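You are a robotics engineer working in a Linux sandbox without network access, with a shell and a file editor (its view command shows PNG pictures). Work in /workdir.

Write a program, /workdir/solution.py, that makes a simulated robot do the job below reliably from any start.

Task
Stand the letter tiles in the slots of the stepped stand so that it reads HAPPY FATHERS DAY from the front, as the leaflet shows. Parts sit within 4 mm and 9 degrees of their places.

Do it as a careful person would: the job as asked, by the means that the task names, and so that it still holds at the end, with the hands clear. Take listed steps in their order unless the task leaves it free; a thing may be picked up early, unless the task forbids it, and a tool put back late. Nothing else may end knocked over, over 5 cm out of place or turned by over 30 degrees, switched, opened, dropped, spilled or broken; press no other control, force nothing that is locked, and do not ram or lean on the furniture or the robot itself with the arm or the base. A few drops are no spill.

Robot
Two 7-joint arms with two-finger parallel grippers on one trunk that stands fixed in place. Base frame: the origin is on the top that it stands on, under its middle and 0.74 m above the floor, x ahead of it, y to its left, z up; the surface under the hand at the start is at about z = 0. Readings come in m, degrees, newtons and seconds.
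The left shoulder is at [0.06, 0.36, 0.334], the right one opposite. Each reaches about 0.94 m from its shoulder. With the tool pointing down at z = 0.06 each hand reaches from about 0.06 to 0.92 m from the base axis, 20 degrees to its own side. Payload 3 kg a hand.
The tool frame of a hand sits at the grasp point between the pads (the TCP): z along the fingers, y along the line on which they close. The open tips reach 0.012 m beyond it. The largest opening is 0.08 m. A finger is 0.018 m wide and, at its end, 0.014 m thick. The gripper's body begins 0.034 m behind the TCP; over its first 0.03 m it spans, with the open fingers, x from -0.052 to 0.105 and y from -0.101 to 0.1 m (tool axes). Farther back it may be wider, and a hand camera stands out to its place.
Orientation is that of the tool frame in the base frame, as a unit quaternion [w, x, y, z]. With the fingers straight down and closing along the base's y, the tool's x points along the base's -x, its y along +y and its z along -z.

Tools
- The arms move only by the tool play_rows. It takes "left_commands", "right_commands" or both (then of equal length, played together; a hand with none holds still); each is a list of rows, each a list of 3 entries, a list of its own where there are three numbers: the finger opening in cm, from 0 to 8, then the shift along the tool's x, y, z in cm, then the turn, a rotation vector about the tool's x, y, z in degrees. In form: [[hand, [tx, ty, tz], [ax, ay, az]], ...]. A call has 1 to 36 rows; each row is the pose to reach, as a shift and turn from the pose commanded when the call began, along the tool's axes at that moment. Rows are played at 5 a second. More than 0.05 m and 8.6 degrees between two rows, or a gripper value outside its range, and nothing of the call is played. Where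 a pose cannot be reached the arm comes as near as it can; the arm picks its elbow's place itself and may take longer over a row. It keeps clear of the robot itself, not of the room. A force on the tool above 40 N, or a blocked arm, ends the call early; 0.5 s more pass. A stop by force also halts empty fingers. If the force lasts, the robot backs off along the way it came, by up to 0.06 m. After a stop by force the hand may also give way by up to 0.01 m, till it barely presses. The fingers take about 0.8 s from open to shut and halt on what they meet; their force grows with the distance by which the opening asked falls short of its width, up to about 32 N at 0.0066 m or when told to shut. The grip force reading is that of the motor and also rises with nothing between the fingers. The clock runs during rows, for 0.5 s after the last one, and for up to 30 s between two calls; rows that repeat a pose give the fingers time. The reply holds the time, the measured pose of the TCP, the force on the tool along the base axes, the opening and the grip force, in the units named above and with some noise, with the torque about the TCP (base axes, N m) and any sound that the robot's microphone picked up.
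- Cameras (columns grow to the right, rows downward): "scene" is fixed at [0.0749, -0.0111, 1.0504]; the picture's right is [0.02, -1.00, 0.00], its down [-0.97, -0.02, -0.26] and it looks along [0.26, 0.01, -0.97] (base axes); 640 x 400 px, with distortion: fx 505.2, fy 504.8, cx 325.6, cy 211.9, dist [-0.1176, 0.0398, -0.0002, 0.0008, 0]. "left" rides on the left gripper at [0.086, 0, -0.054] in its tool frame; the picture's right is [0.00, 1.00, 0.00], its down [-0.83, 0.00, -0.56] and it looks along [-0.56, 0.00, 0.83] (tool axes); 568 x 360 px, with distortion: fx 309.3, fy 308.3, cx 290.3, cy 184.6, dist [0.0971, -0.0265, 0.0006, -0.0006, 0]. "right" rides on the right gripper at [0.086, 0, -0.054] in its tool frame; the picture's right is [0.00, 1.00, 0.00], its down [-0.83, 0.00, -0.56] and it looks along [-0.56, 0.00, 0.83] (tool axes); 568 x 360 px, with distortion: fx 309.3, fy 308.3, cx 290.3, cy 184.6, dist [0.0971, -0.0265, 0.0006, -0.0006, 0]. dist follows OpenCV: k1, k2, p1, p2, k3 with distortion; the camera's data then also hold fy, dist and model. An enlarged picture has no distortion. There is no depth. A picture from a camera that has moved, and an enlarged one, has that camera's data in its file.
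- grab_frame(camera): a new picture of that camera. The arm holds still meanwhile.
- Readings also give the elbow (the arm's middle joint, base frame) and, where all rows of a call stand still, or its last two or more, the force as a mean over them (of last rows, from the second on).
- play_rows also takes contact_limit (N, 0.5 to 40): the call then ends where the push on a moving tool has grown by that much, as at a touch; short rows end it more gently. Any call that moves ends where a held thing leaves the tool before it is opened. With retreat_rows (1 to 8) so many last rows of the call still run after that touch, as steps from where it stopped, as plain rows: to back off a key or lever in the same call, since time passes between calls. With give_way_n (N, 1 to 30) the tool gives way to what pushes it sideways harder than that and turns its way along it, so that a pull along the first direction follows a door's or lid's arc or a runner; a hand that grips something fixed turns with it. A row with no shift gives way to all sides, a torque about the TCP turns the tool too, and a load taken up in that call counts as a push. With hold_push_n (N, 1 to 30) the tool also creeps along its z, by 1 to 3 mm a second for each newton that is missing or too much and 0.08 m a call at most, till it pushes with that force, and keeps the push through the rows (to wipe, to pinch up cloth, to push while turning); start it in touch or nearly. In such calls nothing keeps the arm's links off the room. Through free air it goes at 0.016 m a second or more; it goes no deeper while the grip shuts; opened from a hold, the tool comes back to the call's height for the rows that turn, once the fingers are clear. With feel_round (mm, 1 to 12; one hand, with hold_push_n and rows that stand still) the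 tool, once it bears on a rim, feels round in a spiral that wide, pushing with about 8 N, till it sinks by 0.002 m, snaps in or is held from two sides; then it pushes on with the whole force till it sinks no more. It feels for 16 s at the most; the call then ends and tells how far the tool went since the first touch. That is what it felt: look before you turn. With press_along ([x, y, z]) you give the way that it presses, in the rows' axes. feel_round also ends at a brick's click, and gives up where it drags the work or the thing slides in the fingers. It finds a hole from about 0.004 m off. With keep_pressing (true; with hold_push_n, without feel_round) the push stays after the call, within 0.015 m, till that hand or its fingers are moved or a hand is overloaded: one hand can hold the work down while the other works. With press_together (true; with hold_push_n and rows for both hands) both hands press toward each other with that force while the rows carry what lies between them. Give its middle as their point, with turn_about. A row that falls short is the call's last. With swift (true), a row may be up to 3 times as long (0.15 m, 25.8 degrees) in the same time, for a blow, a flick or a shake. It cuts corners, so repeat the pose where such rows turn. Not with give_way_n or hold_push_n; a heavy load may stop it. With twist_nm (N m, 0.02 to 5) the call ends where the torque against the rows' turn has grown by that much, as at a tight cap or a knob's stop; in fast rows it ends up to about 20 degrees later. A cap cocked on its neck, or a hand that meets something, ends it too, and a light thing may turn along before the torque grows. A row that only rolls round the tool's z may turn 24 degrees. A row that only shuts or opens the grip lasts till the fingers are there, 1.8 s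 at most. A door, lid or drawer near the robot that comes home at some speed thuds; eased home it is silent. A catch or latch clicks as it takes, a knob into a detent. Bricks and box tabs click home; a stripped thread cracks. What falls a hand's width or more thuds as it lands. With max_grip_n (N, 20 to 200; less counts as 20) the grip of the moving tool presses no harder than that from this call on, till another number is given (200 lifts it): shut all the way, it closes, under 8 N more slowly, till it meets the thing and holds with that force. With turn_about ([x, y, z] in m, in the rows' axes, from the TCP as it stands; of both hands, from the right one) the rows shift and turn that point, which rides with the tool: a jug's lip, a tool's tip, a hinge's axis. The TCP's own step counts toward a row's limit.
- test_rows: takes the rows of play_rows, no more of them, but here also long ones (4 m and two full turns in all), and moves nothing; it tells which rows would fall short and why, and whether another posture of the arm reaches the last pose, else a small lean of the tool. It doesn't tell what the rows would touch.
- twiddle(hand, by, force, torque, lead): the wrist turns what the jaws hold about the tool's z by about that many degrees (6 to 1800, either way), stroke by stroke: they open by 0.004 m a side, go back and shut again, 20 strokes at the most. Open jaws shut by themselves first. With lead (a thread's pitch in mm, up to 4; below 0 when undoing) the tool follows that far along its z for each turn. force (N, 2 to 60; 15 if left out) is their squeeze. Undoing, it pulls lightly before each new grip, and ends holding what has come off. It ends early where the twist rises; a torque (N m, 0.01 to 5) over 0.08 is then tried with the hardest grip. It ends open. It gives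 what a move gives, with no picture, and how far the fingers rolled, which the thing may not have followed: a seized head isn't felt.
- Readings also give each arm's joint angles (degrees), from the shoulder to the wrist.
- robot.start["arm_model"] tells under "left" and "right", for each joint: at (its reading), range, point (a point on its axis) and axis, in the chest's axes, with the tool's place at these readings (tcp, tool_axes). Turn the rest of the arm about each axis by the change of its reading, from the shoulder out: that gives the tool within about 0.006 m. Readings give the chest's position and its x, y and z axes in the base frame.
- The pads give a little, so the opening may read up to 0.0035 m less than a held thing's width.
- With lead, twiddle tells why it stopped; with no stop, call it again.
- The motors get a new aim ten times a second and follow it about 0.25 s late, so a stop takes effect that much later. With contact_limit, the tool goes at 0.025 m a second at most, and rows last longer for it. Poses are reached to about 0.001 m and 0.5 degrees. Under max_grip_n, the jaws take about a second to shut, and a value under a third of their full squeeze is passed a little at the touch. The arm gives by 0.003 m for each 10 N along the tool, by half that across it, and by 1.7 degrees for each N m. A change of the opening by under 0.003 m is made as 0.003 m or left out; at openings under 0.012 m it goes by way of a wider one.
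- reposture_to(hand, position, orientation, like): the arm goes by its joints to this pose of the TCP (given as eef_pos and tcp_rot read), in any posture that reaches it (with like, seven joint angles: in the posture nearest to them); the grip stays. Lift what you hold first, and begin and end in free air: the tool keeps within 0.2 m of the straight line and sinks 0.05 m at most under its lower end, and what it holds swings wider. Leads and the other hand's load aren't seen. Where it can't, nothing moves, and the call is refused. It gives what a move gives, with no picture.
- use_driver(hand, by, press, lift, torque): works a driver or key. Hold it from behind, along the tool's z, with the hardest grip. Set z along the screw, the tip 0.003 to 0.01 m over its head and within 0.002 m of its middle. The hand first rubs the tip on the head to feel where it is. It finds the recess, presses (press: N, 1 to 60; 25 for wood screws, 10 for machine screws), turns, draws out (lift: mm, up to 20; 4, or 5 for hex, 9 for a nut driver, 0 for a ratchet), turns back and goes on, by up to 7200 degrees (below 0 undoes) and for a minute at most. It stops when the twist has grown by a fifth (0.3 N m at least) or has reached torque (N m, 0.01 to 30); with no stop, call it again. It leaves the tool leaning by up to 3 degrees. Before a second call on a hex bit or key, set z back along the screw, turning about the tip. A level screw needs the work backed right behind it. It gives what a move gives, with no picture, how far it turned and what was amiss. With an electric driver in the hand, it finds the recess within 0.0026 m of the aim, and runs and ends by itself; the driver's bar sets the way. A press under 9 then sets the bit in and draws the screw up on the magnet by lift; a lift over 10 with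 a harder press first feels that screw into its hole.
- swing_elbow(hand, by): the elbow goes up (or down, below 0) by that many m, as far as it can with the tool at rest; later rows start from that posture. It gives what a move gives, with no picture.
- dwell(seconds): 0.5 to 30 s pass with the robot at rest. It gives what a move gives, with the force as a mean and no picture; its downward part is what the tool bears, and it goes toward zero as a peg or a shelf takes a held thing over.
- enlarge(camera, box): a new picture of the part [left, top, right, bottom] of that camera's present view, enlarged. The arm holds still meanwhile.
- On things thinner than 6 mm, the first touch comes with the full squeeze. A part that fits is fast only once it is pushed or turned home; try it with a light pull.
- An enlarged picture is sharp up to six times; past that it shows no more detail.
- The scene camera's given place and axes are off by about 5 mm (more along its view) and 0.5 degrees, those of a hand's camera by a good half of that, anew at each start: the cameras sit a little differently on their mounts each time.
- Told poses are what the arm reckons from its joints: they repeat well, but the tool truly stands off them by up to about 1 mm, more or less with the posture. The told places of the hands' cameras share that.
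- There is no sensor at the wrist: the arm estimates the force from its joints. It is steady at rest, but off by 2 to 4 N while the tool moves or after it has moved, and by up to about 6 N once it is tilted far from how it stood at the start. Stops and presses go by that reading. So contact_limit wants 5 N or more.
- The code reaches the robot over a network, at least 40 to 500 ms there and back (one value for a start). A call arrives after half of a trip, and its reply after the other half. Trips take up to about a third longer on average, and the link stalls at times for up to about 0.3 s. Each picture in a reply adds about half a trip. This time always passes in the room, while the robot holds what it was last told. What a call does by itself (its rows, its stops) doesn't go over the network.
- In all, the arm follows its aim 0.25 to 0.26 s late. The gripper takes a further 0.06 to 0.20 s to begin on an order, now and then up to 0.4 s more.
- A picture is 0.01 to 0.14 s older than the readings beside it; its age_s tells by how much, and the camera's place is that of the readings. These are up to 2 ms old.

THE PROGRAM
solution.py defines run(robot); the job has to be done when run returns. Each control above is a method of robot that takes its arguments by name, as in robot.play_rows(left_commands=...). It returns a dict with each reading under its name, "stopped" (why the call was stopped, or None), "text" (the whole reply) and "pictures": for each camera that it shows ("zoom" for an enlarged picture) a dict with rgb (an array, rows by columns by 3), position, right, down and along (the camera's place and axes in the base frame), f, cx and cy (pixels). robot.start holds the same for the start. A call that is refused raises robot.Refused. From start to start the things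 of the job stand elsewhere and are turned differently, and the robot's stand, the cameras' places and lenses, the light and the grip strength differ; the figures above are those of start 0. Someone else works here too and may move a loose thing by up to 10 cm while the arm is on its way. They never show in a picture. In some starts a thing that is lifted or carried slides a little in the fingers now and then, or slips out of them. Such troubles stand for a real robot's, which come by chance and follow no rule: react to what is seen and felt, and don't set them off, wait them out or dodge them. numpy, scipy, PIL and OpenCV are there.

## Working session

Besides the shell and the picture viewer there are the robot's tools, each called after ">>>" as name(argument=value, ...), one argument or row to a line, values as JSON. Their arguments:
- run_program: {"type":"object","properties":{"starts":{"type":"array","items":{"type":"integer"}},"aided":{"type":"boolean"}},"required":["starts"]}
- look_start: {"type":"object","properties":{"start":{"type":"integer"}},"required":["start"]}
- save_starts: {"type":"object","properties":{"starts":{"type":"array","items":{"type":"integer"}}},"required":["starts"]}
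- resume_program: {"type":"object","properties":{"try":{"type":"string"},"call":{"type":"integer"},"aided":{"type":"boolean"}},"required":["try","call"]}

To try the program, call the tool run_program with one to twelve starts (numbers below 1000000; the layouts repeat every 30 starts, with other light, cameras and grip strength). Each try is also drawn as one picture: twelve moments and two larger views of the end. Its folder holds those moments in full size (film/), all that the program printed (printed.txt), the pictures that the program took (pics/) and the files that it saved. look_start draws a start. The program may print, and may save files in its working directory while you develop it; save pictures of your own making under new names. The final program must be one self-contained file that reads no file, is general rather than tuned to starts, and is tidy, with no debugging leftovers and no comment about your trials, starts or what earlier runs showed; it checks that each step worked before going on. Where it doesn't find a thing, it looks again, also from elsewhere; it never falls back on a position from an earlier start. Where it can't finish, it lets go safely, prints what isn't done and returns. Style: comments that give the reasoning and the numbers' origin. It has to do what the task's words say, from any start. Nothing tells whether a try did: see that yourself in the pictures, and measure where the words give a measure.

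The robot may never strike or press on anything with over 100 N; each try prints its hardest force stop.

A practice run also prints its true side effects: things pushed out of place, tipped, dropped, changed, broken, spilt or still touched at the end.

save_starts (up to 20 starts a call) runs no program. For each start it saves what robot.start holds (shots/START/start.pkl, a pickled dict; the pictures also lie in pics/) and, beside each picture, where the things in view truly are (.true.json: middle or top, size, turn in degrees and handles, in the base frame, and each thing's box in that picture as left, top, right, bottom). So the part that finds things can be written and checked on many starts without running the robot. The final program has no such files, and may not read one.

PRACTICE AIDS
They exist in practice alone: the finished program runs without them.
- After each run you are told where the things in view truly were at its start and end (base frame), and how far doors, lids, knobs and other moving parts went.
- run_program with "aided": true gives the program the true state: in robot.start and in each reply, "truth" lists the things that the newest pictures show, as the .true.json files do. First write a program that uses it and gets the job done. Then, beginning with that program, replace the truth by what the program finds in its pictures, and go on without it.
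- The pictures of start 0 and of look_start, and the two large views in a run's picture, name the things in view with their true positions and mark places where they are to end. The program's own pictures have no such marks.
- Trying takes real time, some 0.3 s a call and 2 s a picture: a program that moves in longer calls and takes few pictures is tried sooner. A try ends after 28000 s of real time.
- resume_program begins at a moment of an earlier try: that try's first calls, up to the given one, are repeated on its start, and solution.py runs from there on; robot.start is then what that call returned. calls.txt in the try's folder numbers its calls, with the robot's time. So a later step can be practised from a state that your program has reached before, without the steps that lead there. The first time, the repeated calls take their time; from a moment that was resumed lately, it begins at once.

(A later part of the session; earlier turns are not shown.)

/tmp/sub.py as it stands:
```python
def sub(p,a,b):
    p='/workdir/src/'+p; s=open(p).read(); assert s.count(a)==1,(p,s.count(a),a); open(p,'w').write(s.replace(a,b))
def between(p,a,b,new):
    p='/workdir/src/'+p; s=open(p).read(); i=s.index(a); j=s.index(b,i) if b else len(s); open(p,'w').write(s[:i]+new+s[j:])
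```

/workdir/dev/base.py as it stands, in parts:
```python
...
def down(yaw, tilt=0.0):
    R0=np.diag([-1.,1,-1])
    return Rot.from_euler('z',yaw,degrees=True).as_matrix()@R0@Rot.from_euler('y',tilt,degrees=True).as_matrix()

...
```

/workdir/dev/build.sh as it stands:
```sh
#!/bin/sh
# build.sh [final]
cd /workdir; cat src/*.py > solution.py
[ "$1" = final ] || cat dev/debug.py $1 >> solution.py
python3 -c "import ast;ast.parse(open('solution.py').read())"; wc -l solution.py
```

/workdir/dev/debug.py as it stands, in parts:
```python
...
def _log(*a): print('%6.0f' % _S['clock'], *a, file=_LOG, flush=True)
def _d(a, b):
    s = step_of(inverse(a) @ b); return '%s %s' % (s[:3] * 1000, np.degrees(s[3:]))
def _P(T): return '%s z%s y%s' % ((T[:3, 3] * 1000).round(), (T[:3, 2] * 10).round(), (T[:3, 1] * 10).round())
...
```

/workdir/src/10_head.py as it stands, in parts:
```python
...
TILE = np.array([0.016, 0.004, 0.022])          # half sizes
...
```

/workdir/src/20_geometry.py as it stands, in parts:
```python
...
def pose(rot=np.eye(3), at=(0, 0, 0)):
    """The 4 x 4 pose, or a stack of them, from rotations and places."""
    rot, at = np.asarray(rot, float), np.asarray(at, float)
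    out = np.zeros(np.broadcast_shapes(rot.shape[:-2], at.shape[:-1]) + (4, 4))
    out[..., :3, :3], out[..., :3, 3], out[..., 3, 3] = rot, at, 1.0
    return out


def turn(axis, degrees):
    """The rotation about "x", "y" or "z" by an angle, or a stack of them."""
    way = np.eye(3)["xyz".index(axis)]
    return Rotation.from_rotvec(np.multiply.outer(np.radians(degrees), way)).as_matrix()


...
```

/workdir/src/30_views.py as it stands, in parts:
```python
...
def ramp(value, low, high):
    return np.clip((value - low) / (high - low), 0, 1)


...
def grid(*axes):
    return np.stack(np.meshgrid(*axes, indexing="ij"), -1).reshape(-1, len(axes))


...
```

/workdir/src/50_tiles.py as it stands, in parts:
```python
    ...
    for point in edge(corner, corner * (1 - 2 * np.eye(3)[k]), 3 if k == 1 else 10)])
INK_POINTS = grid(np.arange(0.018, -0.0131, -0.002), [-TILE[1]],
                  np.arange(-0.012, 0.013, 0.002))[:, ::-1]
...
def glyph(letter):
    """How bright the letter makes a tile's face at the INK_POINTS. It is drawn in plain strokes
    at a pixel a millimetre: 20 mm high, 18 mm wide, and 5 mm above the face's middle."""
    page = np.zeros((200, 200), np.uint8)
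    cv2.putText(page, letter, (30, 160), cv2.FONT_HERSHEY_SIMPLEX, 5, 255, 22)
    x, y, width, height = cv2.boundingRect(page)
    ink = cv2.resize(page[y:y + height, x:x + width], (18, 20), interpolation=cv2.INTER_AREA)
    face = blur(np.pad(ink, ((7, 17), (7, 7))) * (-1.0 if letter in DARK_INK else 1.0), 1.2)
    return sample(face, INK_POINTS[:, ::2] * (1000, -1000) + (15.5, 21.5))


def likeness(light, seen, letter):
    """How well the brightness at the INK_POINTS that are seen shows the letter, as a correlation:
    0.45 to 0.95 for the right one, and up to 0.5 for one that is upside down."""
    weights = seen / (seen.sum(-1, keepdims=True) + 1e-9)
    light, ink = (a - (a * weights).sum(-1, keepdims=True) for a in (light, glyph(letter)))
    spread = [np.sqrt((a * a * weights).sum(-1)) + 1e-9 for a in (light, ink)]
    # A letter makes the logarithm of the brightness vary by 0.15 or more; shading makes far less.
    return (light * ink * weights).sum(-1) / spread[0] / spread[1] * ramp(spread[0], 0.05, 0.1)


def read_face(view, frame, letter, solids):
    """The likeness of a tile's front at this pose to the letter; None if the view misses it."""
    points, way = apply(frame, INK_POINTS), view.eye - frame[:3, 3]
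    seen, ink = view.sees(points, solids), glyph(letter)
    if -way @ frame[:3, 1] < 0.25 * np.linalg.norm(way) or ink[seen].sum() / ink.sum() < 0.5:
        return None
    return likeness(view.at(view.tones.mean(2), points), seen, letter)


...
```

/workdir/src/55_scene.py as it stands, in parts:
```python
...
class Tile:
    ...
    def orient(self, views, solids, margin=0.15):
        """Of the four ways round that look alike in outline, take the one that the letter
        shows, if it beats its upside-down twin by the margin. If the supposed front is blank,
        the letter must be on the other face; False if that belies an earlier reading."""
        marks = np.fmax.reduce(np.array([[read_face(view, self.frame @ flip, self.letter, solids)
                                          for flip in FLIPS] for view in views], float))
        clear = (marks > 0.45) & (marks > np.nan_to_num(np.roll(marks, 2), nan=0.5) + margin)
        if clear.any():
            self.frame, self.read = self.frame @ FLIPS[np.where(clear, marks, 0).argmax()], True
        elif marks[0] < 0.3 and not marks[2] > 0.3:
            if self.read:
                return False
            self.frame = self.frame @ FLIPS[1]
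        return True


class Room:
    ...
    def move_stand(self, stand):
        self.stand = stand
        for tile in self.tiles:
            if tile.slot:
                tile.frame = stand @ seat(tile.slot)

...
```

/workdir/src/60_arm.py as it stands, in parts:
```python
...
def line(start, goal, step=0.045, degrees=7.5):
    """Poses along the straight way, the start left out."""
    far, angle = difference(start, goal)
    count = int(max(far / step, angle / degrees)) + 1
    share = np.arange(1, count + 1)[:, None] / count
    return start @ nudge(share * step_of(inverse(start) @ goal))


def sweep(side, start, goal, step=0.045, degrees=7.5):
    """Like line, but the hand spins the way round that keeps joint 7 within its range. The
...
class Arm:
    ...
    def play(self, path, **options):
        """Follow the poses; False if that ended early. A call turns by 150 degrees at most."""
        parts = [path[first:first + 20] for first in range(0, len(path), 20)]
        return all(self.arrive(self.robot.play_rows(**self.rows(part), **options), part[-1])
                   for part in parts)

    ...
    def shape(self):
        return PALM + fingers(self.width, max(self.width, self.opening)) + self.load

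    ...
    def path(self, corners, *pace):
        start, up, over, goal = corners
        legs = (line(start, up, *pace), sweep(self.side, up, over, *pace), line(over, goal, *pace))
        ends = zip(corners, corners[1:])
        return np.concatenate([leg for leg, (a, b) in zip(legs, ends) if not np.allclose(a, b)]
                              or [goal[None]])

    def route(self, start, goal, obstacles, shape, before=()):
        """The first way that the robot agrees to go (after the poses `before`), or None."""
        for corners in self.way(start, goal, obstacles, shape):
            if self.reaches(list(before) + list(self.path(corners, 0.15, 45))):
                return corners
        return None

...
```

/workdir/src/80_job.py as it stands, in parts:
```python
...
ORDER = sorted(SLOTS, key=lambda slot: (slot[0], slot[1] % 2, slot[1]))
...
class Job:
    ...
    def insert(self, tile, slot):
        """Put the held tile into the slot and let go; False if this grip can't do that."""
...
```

```bash
cd /workdir && python3 - <<'E'
import sys; sys.path.insert(0,'/tmp')
from sub import *
sub('50_tiles.py','np.arange(0.018, -0.0131, -0.002)','np.arange(0.018, -0.015, -0.002)')
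sub('50_tiles.py','255, 22)','255, 26)')
between('50_tiles.py','def likeness(','def read_face(','''def likeness(light, seen, letter):
    """How well the brightness at the INK_POINTS that are seen shows the letter, as a correlation:
    0.65 or more for the right one, and 0.2 less or worse if it is upside down. A tile's foot
    lies in shade, so each row of points counts only by how it differs from its own mean."""
    def rows(values):
        return values.reshape(values.shape[:-1] + (-1, INK_COLUMNS))

    def mean(values, axes=(-2, -1), **options):
        return (values * rows(seen)).sum(axes, **options) / (rows(seen).sum(axes, **options) + 1e-9)

    light, ink = (a - mean(a, -1, keepdims=True) for a in (rows(light), rows(glyph(letter))))
    spread = [np.sqrt(mean(a * a)) + 1e-9 for a in (light, ink)]
    # A letter makes the logarithm of the brightness vary by 0.12 or more; grain makes far less.
    return mean(light * ink) / spread[0] / spread[1] * ramp(spread[0], 0.04, 0.08)


''')
sub('50_tiles.py','''INK_POINTS = grid(np.arange(0.018, -0.015, -0.002), [-TILE[1]],
                  np.arange(-0.012, 0.013, 0.002))[:, ::-1]''','''INK_COLUMNS = 13
INK_POINTS = grid(np.arange(0.018, -0.015, -0.002), [-TILE[1]],
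                  np.linspace(-0.012, 0.012, INK_COLUMNS))[:, ::-1]''')
sub('55_scene.py','(marks > 0.45) & (marks > np.nan_to_num(np.roll(marks, 2), nan=0.5) + margin)','(marks > 0.55) & (marks > np.nan_to_num(np.roll(marks, 2), nan=0.6) + margin)')
E
python3 dev/t_marks.py runs/022_start92 runs/022_start112 runs/022_start101| head -20
cat > dev/sum.sh <<'E'
#!/bin/sh
# one line a start: moves, fallbacks, finds, low grades
for d in runs/$1_*; do awk -v d=$d '/CHOOSE/{c++; if($NF=="slot")s++} /release/{r++} /claim . \(/{k++} /FOUND/{f++} /MISHAP/{m++} /felt round/{fr++} /passed its limit/{h++} /SHOVE/{sh++} /REFUSED/{re++} / tile v/{n++; if($4<0.6)lo++} / stand v/{if($4<0.65)ls++} /test:/{t++} /SHORT/{so++} END{print d,"moves",c,"toslot",s,"finds",f+0,"mishaps",m+0,"round",fr+0,"40N",h+0,"shoves",sh+0,"lowtile",lo+0"/"n,"lowstand",ls+0,"tests",t+0,"short",so+0,"refused",re+0, "t",$1}' $d/log.txt; done
E
sh dev/sum.sh 022; W=130 sh dev/show.sh 022_start92 308 366 | sed 's/\.\([] ]\)/\1/g';  W=130 sh dev/show.sh 022_start92 668 750 | sed 's/\.\([] ]\)/\1/g'
```

```text
238
0 104 [0.683 0.688 0.735 0.8   0.895 0.942 0.959 0.961 0.97 ]
1 36 [-0.321 -0.233 -0.037  0.     0.     0.     0.076  0.262  0.362]
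2 104 [-0.122 -0.117 -0.09   0.132  0.33   0.469  0.538  0.606  0.628]
3 36 [-0.214 -0.198 -0.091 -0.     0.     0.     0.     0.002  0.003]
022_start92 16 H 0 [0.957   nan 0.453   nan] [1.    1.    0.931 0.931]
022_start92 19 H 0 [0.95    nan 0.473   nan] [1.    1.    0.845 0.845]
022_start92 25 Y 0 [0.956   nan 0.512   nan] [1.    1.    0.888 0.888]
022_start92 26 Y 0 [0.926   nan 0.468   nan] [1. 1. 1. 1.]
022_start92 27 Y 1 [0.936   nan 0.451   nan] [1. 1. 1. 1.]
022_start92 28 Y 0 [0.97    nan 0.456   nan] [1.    1.    0.735 0.735]
022_start92 47 T 0 [0.959   nan 0.552   nan] [1.   1.   0.77 0.77]
022_start92 48 T 0 [0.96    nan 0.477   nan] [1. 1. 1. 1.]
022_start92 49 T 1 [0.958   nan 0.474   nan] [1. 1. 1. 1.]
022_start92 50 T 0 [0.955   nan 0.628   nan] [1.    1.    0.573 0.573]
022_start92 59 S 0 [0.952   nan 0.501   nan] [1.    1.    0.768 0.768]
022_start92 72 H 0 [0.949   nan 0.508   nan] [1.    1.    0.845 0.845]
022_start92 81 Y 0 [0.959   nan 0.488   nan] [1.    1.    0.888 0.888]
022_start92 82 Y 0 [0.927   nan 0.456   nan] [1. 1. 1. 1.]
022_start92 83 Y 0 [0.928   nan 0.459   nan] [1. 1. 1. 1.]
runs/022_start101 moves 17 toslot 15 finds 0 mishaps 0 round 0 40N 0 shoves 0 lowtile 1/84 lowstand 0 tests 0 short 0 refused 0 t 1004
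runs/022_start103 moves 15 toslot 15 finds 0 mishaps 0 round 0 40N 0 shoves 0 lowtile 0/77 lowstand 0 tests 0 short 0 refused 0 t 716
runs/022_start112 moves 17 toslot 15 finds 1 mishaps 1 round 0 40N 0 shoves 0 lowtile 0/81 lowstand 1 tests 0 short 0 refused 0 t 1046
runs/022_start92 moves 24 toslot 20 finds 5 mishaps 0 round 2 40N 0 shoves 1 lowtile 0/124 lowstand 0 tests 0 short 0 refused 0 t 1701
runs/022_start94 moves 15 toslot 15 finds 0 mishaps 0 round 3 40N 0 shoves 0 lowtile 0/79 lowstand 0 tests 10 short 0 refused 0 t 740
runs/022_start95 moves 15 toslot 15 finds 0 mishaps 0 round 1 40N 0 shoves 0 lowtile 0/79 lowstand 0 tests 0 short 0 refused 0 t 752
runs/022_start96 moves 17 toslot 15 finds 0 mishaps 0 round 5 40N 0 shoves 0 lowtile 0/85 lowstand 0 tests 0 short 0 refused 0 t 896
runs/022_start99 moves 16 toslot 16 finds 0 mishaps 0 round 3 40N 0 shoves 0 lowtile 1/84 lowstand 0 tests 0 short 0 refused 0 t 787
 308 CHOOSE (0, 3) P [420 310 27] z[ 0 0 10] y[10 -0 0] read right y lean 10 blind g755 slot
 315 tile v35 0.95 [-0.2 0.1 0 ] [ 0 0 -0.2]
 332 tile v36 1.00 [-1.2 0 -0.4] [ 0.1 -0.5 -0 ]
 332 stand v36 1.00 [-0.7 -0.7 -0.2] [-0.1 0 0.1]
 339 stand v37 0.96 [-0.2 0.2 -0.3] [-0.1 0.1 -0 ]
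 339 tile v37 0.70 [-0 0.1 0.5] [ 0.1 -0 0 ]
 342 release [ 0.3 -0 0.6] [ 0.3 -0.1 0.4]
 344 stand v38 0.98 [ 0 -0.2 -0.2] [-0.1 -0 0 ]
 344 tile v38 0.68 [-0.2 0.6 5.8] [ 1.7 0.3 -0.1]
 344 claim P None True
 364 CHOOSE (0, 3) P [316 70 95] z[ 0 -0 10] y[-9 3 0] read right y lean 2 blind g818 slot
 668 stand v63 0.97 [ 0.1 0.1 -0.8] [-0.1 0 0 ]
 668 tile v63 0.90 [0.1 0.5 1.3] [0 0.2 0.1]
 668 claim A (1, 1) True
 668 CHOOSE (1, 3) H [250 218 27] z[ 0 0 10] y[10 0 0] right y lean 0 blind g752 slot
 680 tile v64 0.98 [ 0.3 -0.3 0 ] [ 0 0 -0.6]
 698 tile v65 0.97 [-0.5 -0.5 0.5] [-0.1 -0.2 -0.1]
 698 stand v65 0.99 [-0.3 -0.4 -0.7] [-0.1 0 -0 ]
 726 tile v66 1.00 [-0.3 1 -0.5] [ 0 -0.2 0.1]
 731 release [-0.6 -0.2 -0.1] [ 0 -0.1 -0.1]
 733 tile v67 0.94 [-0.2 -0.2 0 ] [ 0 0 -0.2]
 733 claim H None False
 748 CHOOSE (1, 3) H [180 94 22] z[ 0 0 10] y[ 5 -9 0] right y lean 0 blind g818 slot
```

```bash
cd /workdir && cat > dev/x_drop.py <<'E'

# dev only: let go of some tiles on the way, and once believe the stand elsewhere, to practise the recovery
_R = np.random.default_rng(int(_time.time() * 1e6) % 10000000)
_DROPS = {ORDER[k] for k in _R.choice(15, 3, replace=False)} | {ORDER[_R.choice([9, 10, 11, 14])]}
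_SHIFT = {ORDER[_R.integers(15)]}
_ins0, _go0 = Job.insert, Arm.go
def _ins(j, tile, slot):
    if slot in _DROPS: _DROPS.remove(slot); _S['drop'] = True
    elif slot in _SHIFT:
        _SHIFT.remove(slot); a = _R.uniform(0, 360); d = _R.uniform(.01, .08); s = j.room.stand
        j.room.move_stand(pose(turn('z', _R.uniform(-15, 15)) @ s[:3, :3], s[:3, 3] + turn('z', a)[:, 0] * d)); _log('SHIFT', _d(s, j.room.stand))
    return _ins0(j, tile, slot)
def _go(arm, goal, obstacles):
    c = _S.pop('drop', False) and arm.route(arm.aim, goal, obstacles, arm.shape())
    if c:
        path = sweep(arm.side, c[1], c[2], 0.02, 5); k = int(np.clip(_R.uniform(-.2, 1.4), 0, 1) * (len(path) - 1))
        arm.play(np.r_[line(c[0], c[1]), path[:k]]); _log('DROP', k, len(path), _P(arm.tool)); arm.opening = arm.grip + .012
        arm.play(np.r_[path[k:k + 2], path[min(k + 2, len(path) - 1)][None].repeat(2, 0)])
    return _go0(arm, goal, obstacles)
Job.insert, Arm.go = _ins, _go
E
sh dev/build.sh dev/x_drop.py
```

```text
1956 solution.py
```

>>> run_program(
  starts=[123,128,130,134,135,136],
  aided=true,
)

```text
start 123: the program ran to its end; ended at 2146 s after 1070 calls; force stops 0; side effects: none; picture: runs/023_start123/film.png
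truly, at the start (base frame, m): letter stand middle [0.332, -0.095, 0.039], turned 120.0 degrees; letter tile middle [0.335, -0.401, 0.027], turned -90.0 degrees; letter tile middle [0.42, 0.211, 0.027], turned -90.0 degrees; letter tile middle [0.25, -0.37, 0.027], turned -90.0 degrees; letter tile middle [0.25, -0.308, 0.027], turned -90.0 degrees; letter tile middle [0.335, 0.118, 0.027], turned -90.0 degrees; letter tile middle [0.335, -0.339, 0.027], turned -90.0 degrees; letter tile middle [0.335, 0.18, 0.027], turned -90.0 degrees; letter tile middle [0.42, -0.339, 0.027], turned -90.0 degrees; letter tile middle [0.335, 0.242, 0.027], turned -90.0 degrees; letter tile middle [0.25, -0.432, 0.027], turned -90.0 degrees; letter tile middle [0.42, 0.149, 0.027], turned -90.0 degrees; letter tile middle [0.42, -0.401, 0.027], turned -90.0 degrees; leaflet middle [0.606, 0.028, 0.133], turned -92.0 degrees
truly, at the end (base frame, m): letter stand middle [0.332, -0.095, 0.039], turned 120.0 degrees; letter tile middle [0.34, -0.183, 0.089], turned 120.0 degrees; letter tile middle [0.379, -0.068, 0.033], turned 121.0 degrees; letter tile middle [0.279, -0.079, 0.089], turned 120.0 degrees; letter tile middle [0.3, -0.114, 0.089], turned 120.0 degrees; letter tile middle [0.358, -0.033, 0.033], turned 120.0 degrees; letter tile middle [0.4, -0.194, 0.061], turned 120.0 degrees; letter tile middle [0.379, -0.16, 0.061], turned 120.0 degrees; letter tile middle [0.359, -0.125, 0.061], turned 120.0 degrees; letter tile middle [0.339, -0.091, 0.061], turned 121.0 degrees; letter tile middle [0.319, -0.057, 0.061], turned 120.0 degrees; letter tile middle [0.299, -0.022, 0.061], turned 120.0 degrees; letter tile middle [0.278, 0.012, 0.061], turned 120.0 degrees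; letter tile middle [0.399, -0.102, 0.033], turned 121.0 degrees; letter tile middle [0.319, -0.149, 0.089], turned 120.0 degrees; letter tile middle [0.259, -0.045, 0.089], turned 120.0 degrees
HAPPY, letter 1: the tile left the fingers
FATHERS, letter 3: the tile left the fingers
FATHERS, letter 7: the S needs another grip
FATHERS, letter 7: the tile left the fingers
FATHERS, letter 7: the tile left the fingers
FATHERS, letter 6: the tile left the fingers
FATHERS, letter 6: the tile left the fingers
DAY, letter 2: the tile left the fingers
DAY, letter 2: the A needs another grip
The stand reads HAPPY FATHERS DAY
clock 2146 cpu 324 pics 161

start 128: the program ran to its end; ended at 1981 s after 891 calls; force stops 0; side effects: none; picture: runs/023_start128/film.png
truly, at the start (base frame, m): letter stand middle [0.341, 0.032, 0.039], turned -54.0 degrees; letter tile middle [0.25, 0.268, 0.027], turned -90.0 degrees; letter tile middle [0.335, -0.251, 0.027], turned -90.0 degrees; letter tile middle [0.42, 0.361, 0.027], turned -90.0 degrees; letter tile middle [0.25, -0.22, 0.027], turned -90.0 degrees; letter tile middle [0.25, 0.33, 0.027], turned -90.0 degrees; letter tile middle [0.25, -0.158, 0.027], turned -90.0 degrees; letter tile middle [0.335, 0.268, 0.027], turned -90.0 degrees; letter tile middle [0.335, -0.189, 0.027], turned -90.0 degrees; letter tile middle [0.335, 0.33, 0.027], turned -90.0 degrees; letter tile middle [0.42, -0.189, 0.027], turned -90.0 degrees; letter tile middle [0.335, 0.392, 0.027], turned -90.0 degrees; letter tile middle [0.25, -0.282, 0.027], turned -90.0 degrees; letter tile middle [0.42, 0.299, 0.027], turned -90.0 degrees; letter tile middle [0.25, 0.392, 0.027], turned -90.0 degrees; letter tile middle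 [0.42, -0.251, 0.027], turned -90.0 degrees
truly, at the end (base frame, m): letter stand middle [0.341, 0.032, 0.039], turned -54.0 degrees; letter tile middle [0.325, 0.119, 0.089], turned -54.0 degrees; letter tile middle [0.288, 0.093, 0.061], turned -55.0 degrees; letter tile middle [0.372, 0.055, 0.089], turned -54.0 degrees; letter tile middle [0.395, 0.021, 0.089], turned -54.0 degrees; letter tile middle [0.418, -0.01, 0.089], turned -54.0 degrees; letter tile middle [0.265, 0.125, 0.061], turned -55.0 degrees; letter tile middle [0.297, 0.0, 0.033], turned -54.0 degrees; letter tile middle [0.311, 0.06, 0.061], turned -54.0 degrees; letter tile middle [0.334, 0.027, 0.061], turned -54.0 degrees; letter tile middle [0.358, -0.005, 0.061], turned -54.0 degrees; letter tile middle [0.381, -0.037, 0.061], turned -54.0 degrees; letter tile middle [0.404, -0.07, 0.061], turned -54.0 degrees; letter tile middle [0.274, 0.033, 0.033], turned -54.0 degrees; letter tile middle [0.349, 0.086, 0.089], turned -54.0 degrees; letter tile middle [0.32, -0.032, 0.033], turned -54.0 degrees
HAPPY, letter 1: the H needs another grip
HAPPY, letter 2: the tile left the fingers
FATHERS, letter 5: the tile left the fingers
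DAY, letter 3: the tile left the fingers
DAY, letter 2: the tile left the fingers
DAY, letter 2: the A needs another grip
The stand reads HAPPY FATHERS DAY
clock 1981 cpu 230 pics 141

start 130: the program ran to its end; ended at 2858 s after 1347 calls; force stops 0; side effects: none; picture: runs/023_start130/film.png
truly, at the start (base frame, m): letter stand middle [0.344, 0.009, 0.039], turned -81.0 degrees; letter tile middle [0.25, 0.218, 0.027], turned -90.0 degrees; letter tile middle [0.335, -0.301, 0.027], turned -90.0 degrees; letter tile middle [0.42, 0.311, 0.027], turned -90.0 degrees; letter tile middle [0.25, -0.27, 0.027], turned -90.0 degrees; letter tile middle [0.25, 0.28, 0.027], turned -90.0 degrees; letter tile middle [0.25, -0.208, 0.027], turned -90.0 degrees; letter tile middle [0.335, 0.218, 0.027], turned -90.0 degrees; letter tile middle [0.335, -0.239, 0.027], turned -90.0 degrees; letter tile middle [0.335, 0.28, 0.027], turned -90.0 degrees; letter tile middle [0.42, -0.239, 0.027], turned -90.0 degrees; letter tile middle [0.335, 0.342, 0.027], turned -90.0 degrees; letter tile middle [0.25, -0.332, 0.027], turned -90.0 degrees; letter tile middle [0.42, 0.249, 0.027], turned -90.0 degrees; letter tile middle [0.25, 0.342, 0.027], turned -90.0 degrees; letter tile middle [0.42, -0.301, 0.027], turned -90.0 degrees
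truly, at the end (base frame, m): letter stand middle [0.344, 0.012, 0.039], turned -81.0 degrees; letter tile middle [0.335, 0.011, 0.061], turned -81.0 degrees; letter tile middle [0.323, 0.09, 0.061], turned -81.0 degrees; letter tile middle [0.387, -0.022, 0.089], turned -81.0 degrees; letter tile middle [0.381, 0.017, 0.089], turned -81.0 degrees; letter tile middle [0.393, -0.062, 0.089], turned -81.0 degrees; letter tile middle [0.317, 0.129, 0.061], turned -81.0 degrees; letter tile middle [0.29, 0.003, 0.033], turned -81.0 degrees; letter tile middle [0.329, 0.05, 0.061], turned -81.0 degrees; letter tile middle [0.369, 0.096, 0.089], turned -81.0 degrees; letter tile middle [0.342, -0.029, 0.061], turned -81.0 degrees; letter tile middle [0.348, -0.068, 0.061], turned -81.0 degrees; letter tile middle [0.354, -0.108, 0.061], turned -81.0 degrees; letter tile middle [0.284, 0.043, 0.033], turned -81.0 degrees; letter tile middle [0.375, 0.057, 0.089], turned -81.0 degrees; letter tile middle [0.297, -0.036, 0.033], turned -81.0 degrees
HAPPY, letter 5: the tile left the fingers
FATHERS, letter 5: the tile left the fingers
FATHERS, letter 2: the tile left the fingers
DAY, letter 2: the tile left the fingers
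DAY, letter 2: the A needs another grip
DAY, letter 2: the tile left the fingers
The stand reads HAPPY FATHERS DAY
clock 2858 cpu 465 pics 208

start 134: the program ran to its end; ended at 1525 s after 788 calls; force stops 0; side effects: none; picture: runs/023_start134/film.png
truly, at the start (base frame, m): letter stand middle [0.368, 0.005, 0.039], turned -85.0 degrees; letter tile middle [0.25, 0.218, 0.027], turned -90.0 degrees; letter tile middle [0.335, -0.301, 0.027], turned -90.0 degrees; letter tile middle [0.42, 0.311, 0.027], turned -90.0 degrees; letter tile middle [0.25, -0.27, 0.027], turned -90.0 degrees; letter tile middle [0.25, 0.28, 0.027], turned -90.0 degrees; letter tile middle [0.25, -0.208, 0.027], turned -90.0 degrees; letter tile middle [0.335, 0.218, 0.027], turned -90.0 degrees; letter tile middle [0.335, -0.239, 0.027], turned -90.0 degrees; letter tile middle [0.335, 0.28, 0.027], turned -90.0 degrees; letter tile middle [0.42, -0.239, 0.027], turned -90.0 degrees; letter tile middle [0.335, 0.342, 0.027], turned -90.0 degrees; letter tile middle [0.25, -0.332, 0.027], turned -90.0 degrees; letter tile middle [0.42, 0.249, 0.027], turned -90.0 degrees; letter tile middle [0.25, 0.342, 0.027], turned -90.0 degrees; letter tile middle [0.42, -0.301, 0.027], turned -90.0 degrees
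truly, at the end (base frame, m): letter stand middle [0.368, 0.005, 0.039], turned -86.0 degrees; letter tile middle [0.4, 0.088, 0.089], turned -85.0 degrees; letter tile middle [0.354, 0.084, 0.061], turned -86.0 degrees; letter tile middle [0.409, -0.032, 0.089], turned -86.0 degrees; letter tile middle [0.406, 0.008, 0.089], turned -85.0 degrees; letter tile middle [0.412, -0.071, 0.089], turned -85.0 degrees; letter tile middle [0.351, 0.124, 0.061], turned -86.0 degrees; letter tile middle [0.314, 0.001, 0.033], turned -86.0 degrees; letter tile middle [0.357, 0.044, 0.061], turned -86.0 degrees; letter tile middle [0.36, 0.004, 0.061], turned -85.0 degrees; letter tile middle [0.363, -0.036, 0.061], turned -86.0 degrees; letter tile middle [0.367, -0.076, 0.061], turned -85.0 degrees; letter tile middle [0.369, -0.115, 0.061], turned -86.0 degrees; letter tile middle [0.311, 0.041, 0.033], turned -86.0 degrees; letter tile middle [0.403, 0.048, 0.089], turned -85.0 degrees; letter tile middle [0.318, -0.04, 0.033], turned -86.0 degrees
HAPPY, letter 5: the tile left the fingers
HAPPY, letter 2: the tile left the fingers
FATHERS, letter 4: the tile left the fingers
FATHERS, letter 6: the tile left the fingers
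The stand reads HAPPY FATHERS DAY
clock 1525 cpu 206 pics 129

start 135: the program ran to its end; ended at 3159 s after 1373 calls; force stops 0; side effects: none; picture: runs/023_start135/film.png
truly, at the start (base frame, m): letter stand middle [0.336, -0.001, 0.039], turned 53.0 degrees; letter tile middle [0.25, 0.218, 0.027], turned -90.0 degrees; letter tile middle [0.335, -0.301, 0.027], turned -90.0 degrees; letter tile middle [0.42, 0.311, 0.027], turned -90.0 degrees; letter tile middle [0.25, -0.27, 0.027], turned -90.0 degrees; letter tile middle [0.25, 0.28, 0.027], turned -90.0 degrees; letter tile middle [0.335, 0.218, 0.027], turned -90.0 degrees; letter tile middle [0.335, -0.239, 0.027], turned -90.0 degrees; letter tile middle [0.335, 0.28, 0.027], turned -90.0 degrees; letter tile middle [0.42, -0.239, 0.027], turned -90.0 degrees; letter tile middle [0.335, 0.342, 0.027], turned -90.0 degrees; letter tile middle [0.25, -0.332, 0.027], turned -90.0 degrees; letter tile middle [0.42, 0.249, 0.027], turned -90.0 degrees; letter tile middle [0.25, 0.342, 0.027], turned -90.0 degrees; letter tile middle [0.42, -0.301, 0.027], turned -90.0 degrees; leaflet middle [0.632, -0.023, 0.133], turned -91.0 degrees
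truly, at the end (base frame, m): letter stand middle [0.336, -0.001, 0.039], turned 53.0 degrees; letter tile middle [0.258, -0.042, 0.089], turned 53.0 degrees; letter tile middle [0.379, -0.033, 0.033], turned 52.0 degrees; letter tile middle [0.33, 0.053, 0.089], turned 53.0 degrees; letter tile middle [0.306, 0.022, 0.089], turned 53.0 degrees; letter tile middle [0.355, 0.085, 0.089], turned 53.0 degrees; letter tile middle [0.27, -0.101, 0.061], turned 52.0 degrees; letter tile middle [0.294, -0.07, 0.061], turned 53.0 degrees; letter tile middle [0.318, -0.037, 0.061], turned 52.0 degrees; letter tile middle [0.343, -0.006, 0.061], turned 52.0 degrees; letter tile middle [0.366, 0.026, 0.061], turned 53.0 degrees; letter tile middle [0.391, 0.057, 0.061], turned 52.0 degrees; letter tile middle [0.415, 0.089, 0.061], turned 53.0 degrees; letter tile middle [0.402, 0.162, 0.022], turned -51.0 degrees; letter tile middle [0.282, -0.01, 0.089], turned 52.0 degrees; letter tile middle [0.404, -0.002, 0.033], turned 53.0 degrees
HAPPY, letter 1: the tile left the fingers
HAPPY, letter 5: the tile left the fingers
HAPPY, letter 5: the Y isn't where it was
DAY, letter 1: the tile left the fingers
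FATHERS, letter 6: no arm can look at that place
DAY, letter 2: the tile left the fingers
Not in place: D of DAY
clock 3159 cpu 735 pics 253

start 136: the program ran to its end; ended at 973 s after 489 calls; force stops 0; side effects: none; picture: runs/023_start136/film.png
truly, at the start (base frame, m): letter stand middle [0.309, -0.042, 0.039], turned -140.0 degrees; letter tile middle [0.25, 0.168, 0.027], turned -90.0 degrees; letter tile middle [0.335, -0.351, 0.027], turned -90.0 degrees; letter tile middle [0.42, 0.261, 0.027], turned -90.0 degrees; letter tile middle [0.25, -0.32, 0.027], turned -90.0 degrees; letter tile middle [0.25, 0.23, 0.027], turned -90.0 degrees; letter tile middle [0.25, -0.258, 0.027], turned -90.0 degrees; letter tile middle [0.335, 0.168, 0.027], turned -90.0 degrees; letter tile middle [0.335, -0.289, 0.027], turned -90.0 degrees; letter tile middle [0.335, 0.23, 0.027], turned -90.0 degrees; letter tile middle [0.42, -0.289, 0.027], turned -90.0 degrees; letter tile middle [0.335, 0.292, 0.027], turned -90.0 degrees; letter tile middle [0.25, -0.382, 0.027], turned -90.0 degrees; letter tile middle [0.42, 0.199, 0.027], turned -90.0 degrees; letter tile middle [0.25, 0.292, 0.027], turned -90.0 degrees; letter tile middle [0.42, -0.351, 0.027], turned -90.0 degrees
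truly, at the end (base frame, m): letter stand middle [0.309, -0.042, 0.039], turned -140.0 degrees; letter tile middle [0.25, 0.168, 0.027], turned -90.0 degrees; letter tile middle [0.353, -0.119, 0.022], turned -121.0 degrees; letter tile middle [0.303, -0.097, 0.089], turned -140.0 degrees; letter tile middle [0.333, -0.071, 0.089], turned -140.0 degrees; letter tile middle [0.272, -0.122, 0.089], turned -141.0 degrees; letter tile middle [0.396, 0.041, 0.061], turned -140.0 degrees; letter tile middle [0.335, -0.01, 0.061], turned -140.0 degrees; letter tile middle [0.396, -0.019, 0.089], turned -140.0 degrees; letter tile middle [0.274, -0.061, 0.061], turned -140.0 degrees; letter tile middle [0.213, -0.113, 0.061], turned -140.0 degrees; letter tile middle [0.365, -0.045, 0.089], turned -140.0 degrees; letter tile middle [0.42, -0.351, 0.027], turned -90.0 degrees; leaflet middle [0.625, -0.079, 0.133], turned -90.0 degrees
FATHERS, letter 1: the tile left the fingers
FATHERS, letter 3: the tile left the fingers
FATHERS, letter 2: the tile left the fingers
or frame, _ in search_tiles(views, tile.letter, 2, room, cells, liking, 0.3):
                    ~~~~~~~~~~~~^^^^^^^^^^^^^^^^^^^^^^^^^^^^^^^^^^^^^^^^^^^^^^^^^
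  File "solution.py", line 1875, in g
    r = f(*a, **k); after(r, *a, **k); return r
  File "solution.py", line 764, in search_tiles
    frame, grade = match_tile(near, seeds, level_doubt(0.003, 10), room)
                   ~~~~~~~~~~^^^^^^^^^^^^^^^^^^^^^^^^^^^^^^^^^^^^^^^^^^^
  File "solution.py", line 1875, in g
    r = f(*a, **k); after(r, *a, **k); return r
  File "solution.py", line 739, in match_tile
    rough, _ = climb(score, seeds, doubt, keep=min(len(seeds), 24))
               ~~~~~^^^^^^^^^^^^^^^^^^^^^^^^^^^^^^^^^^^^^^^^^^^^^^^
  File "solution.py", line 322, in climb
    values = np.concatenate([score(seeds[i:i + 2000]) for i in range(0, len(seeds), 2000)])
ValueError: zero-dimensional arrays cannot be concatenated

clock 973 cpu 113 pics 82
```

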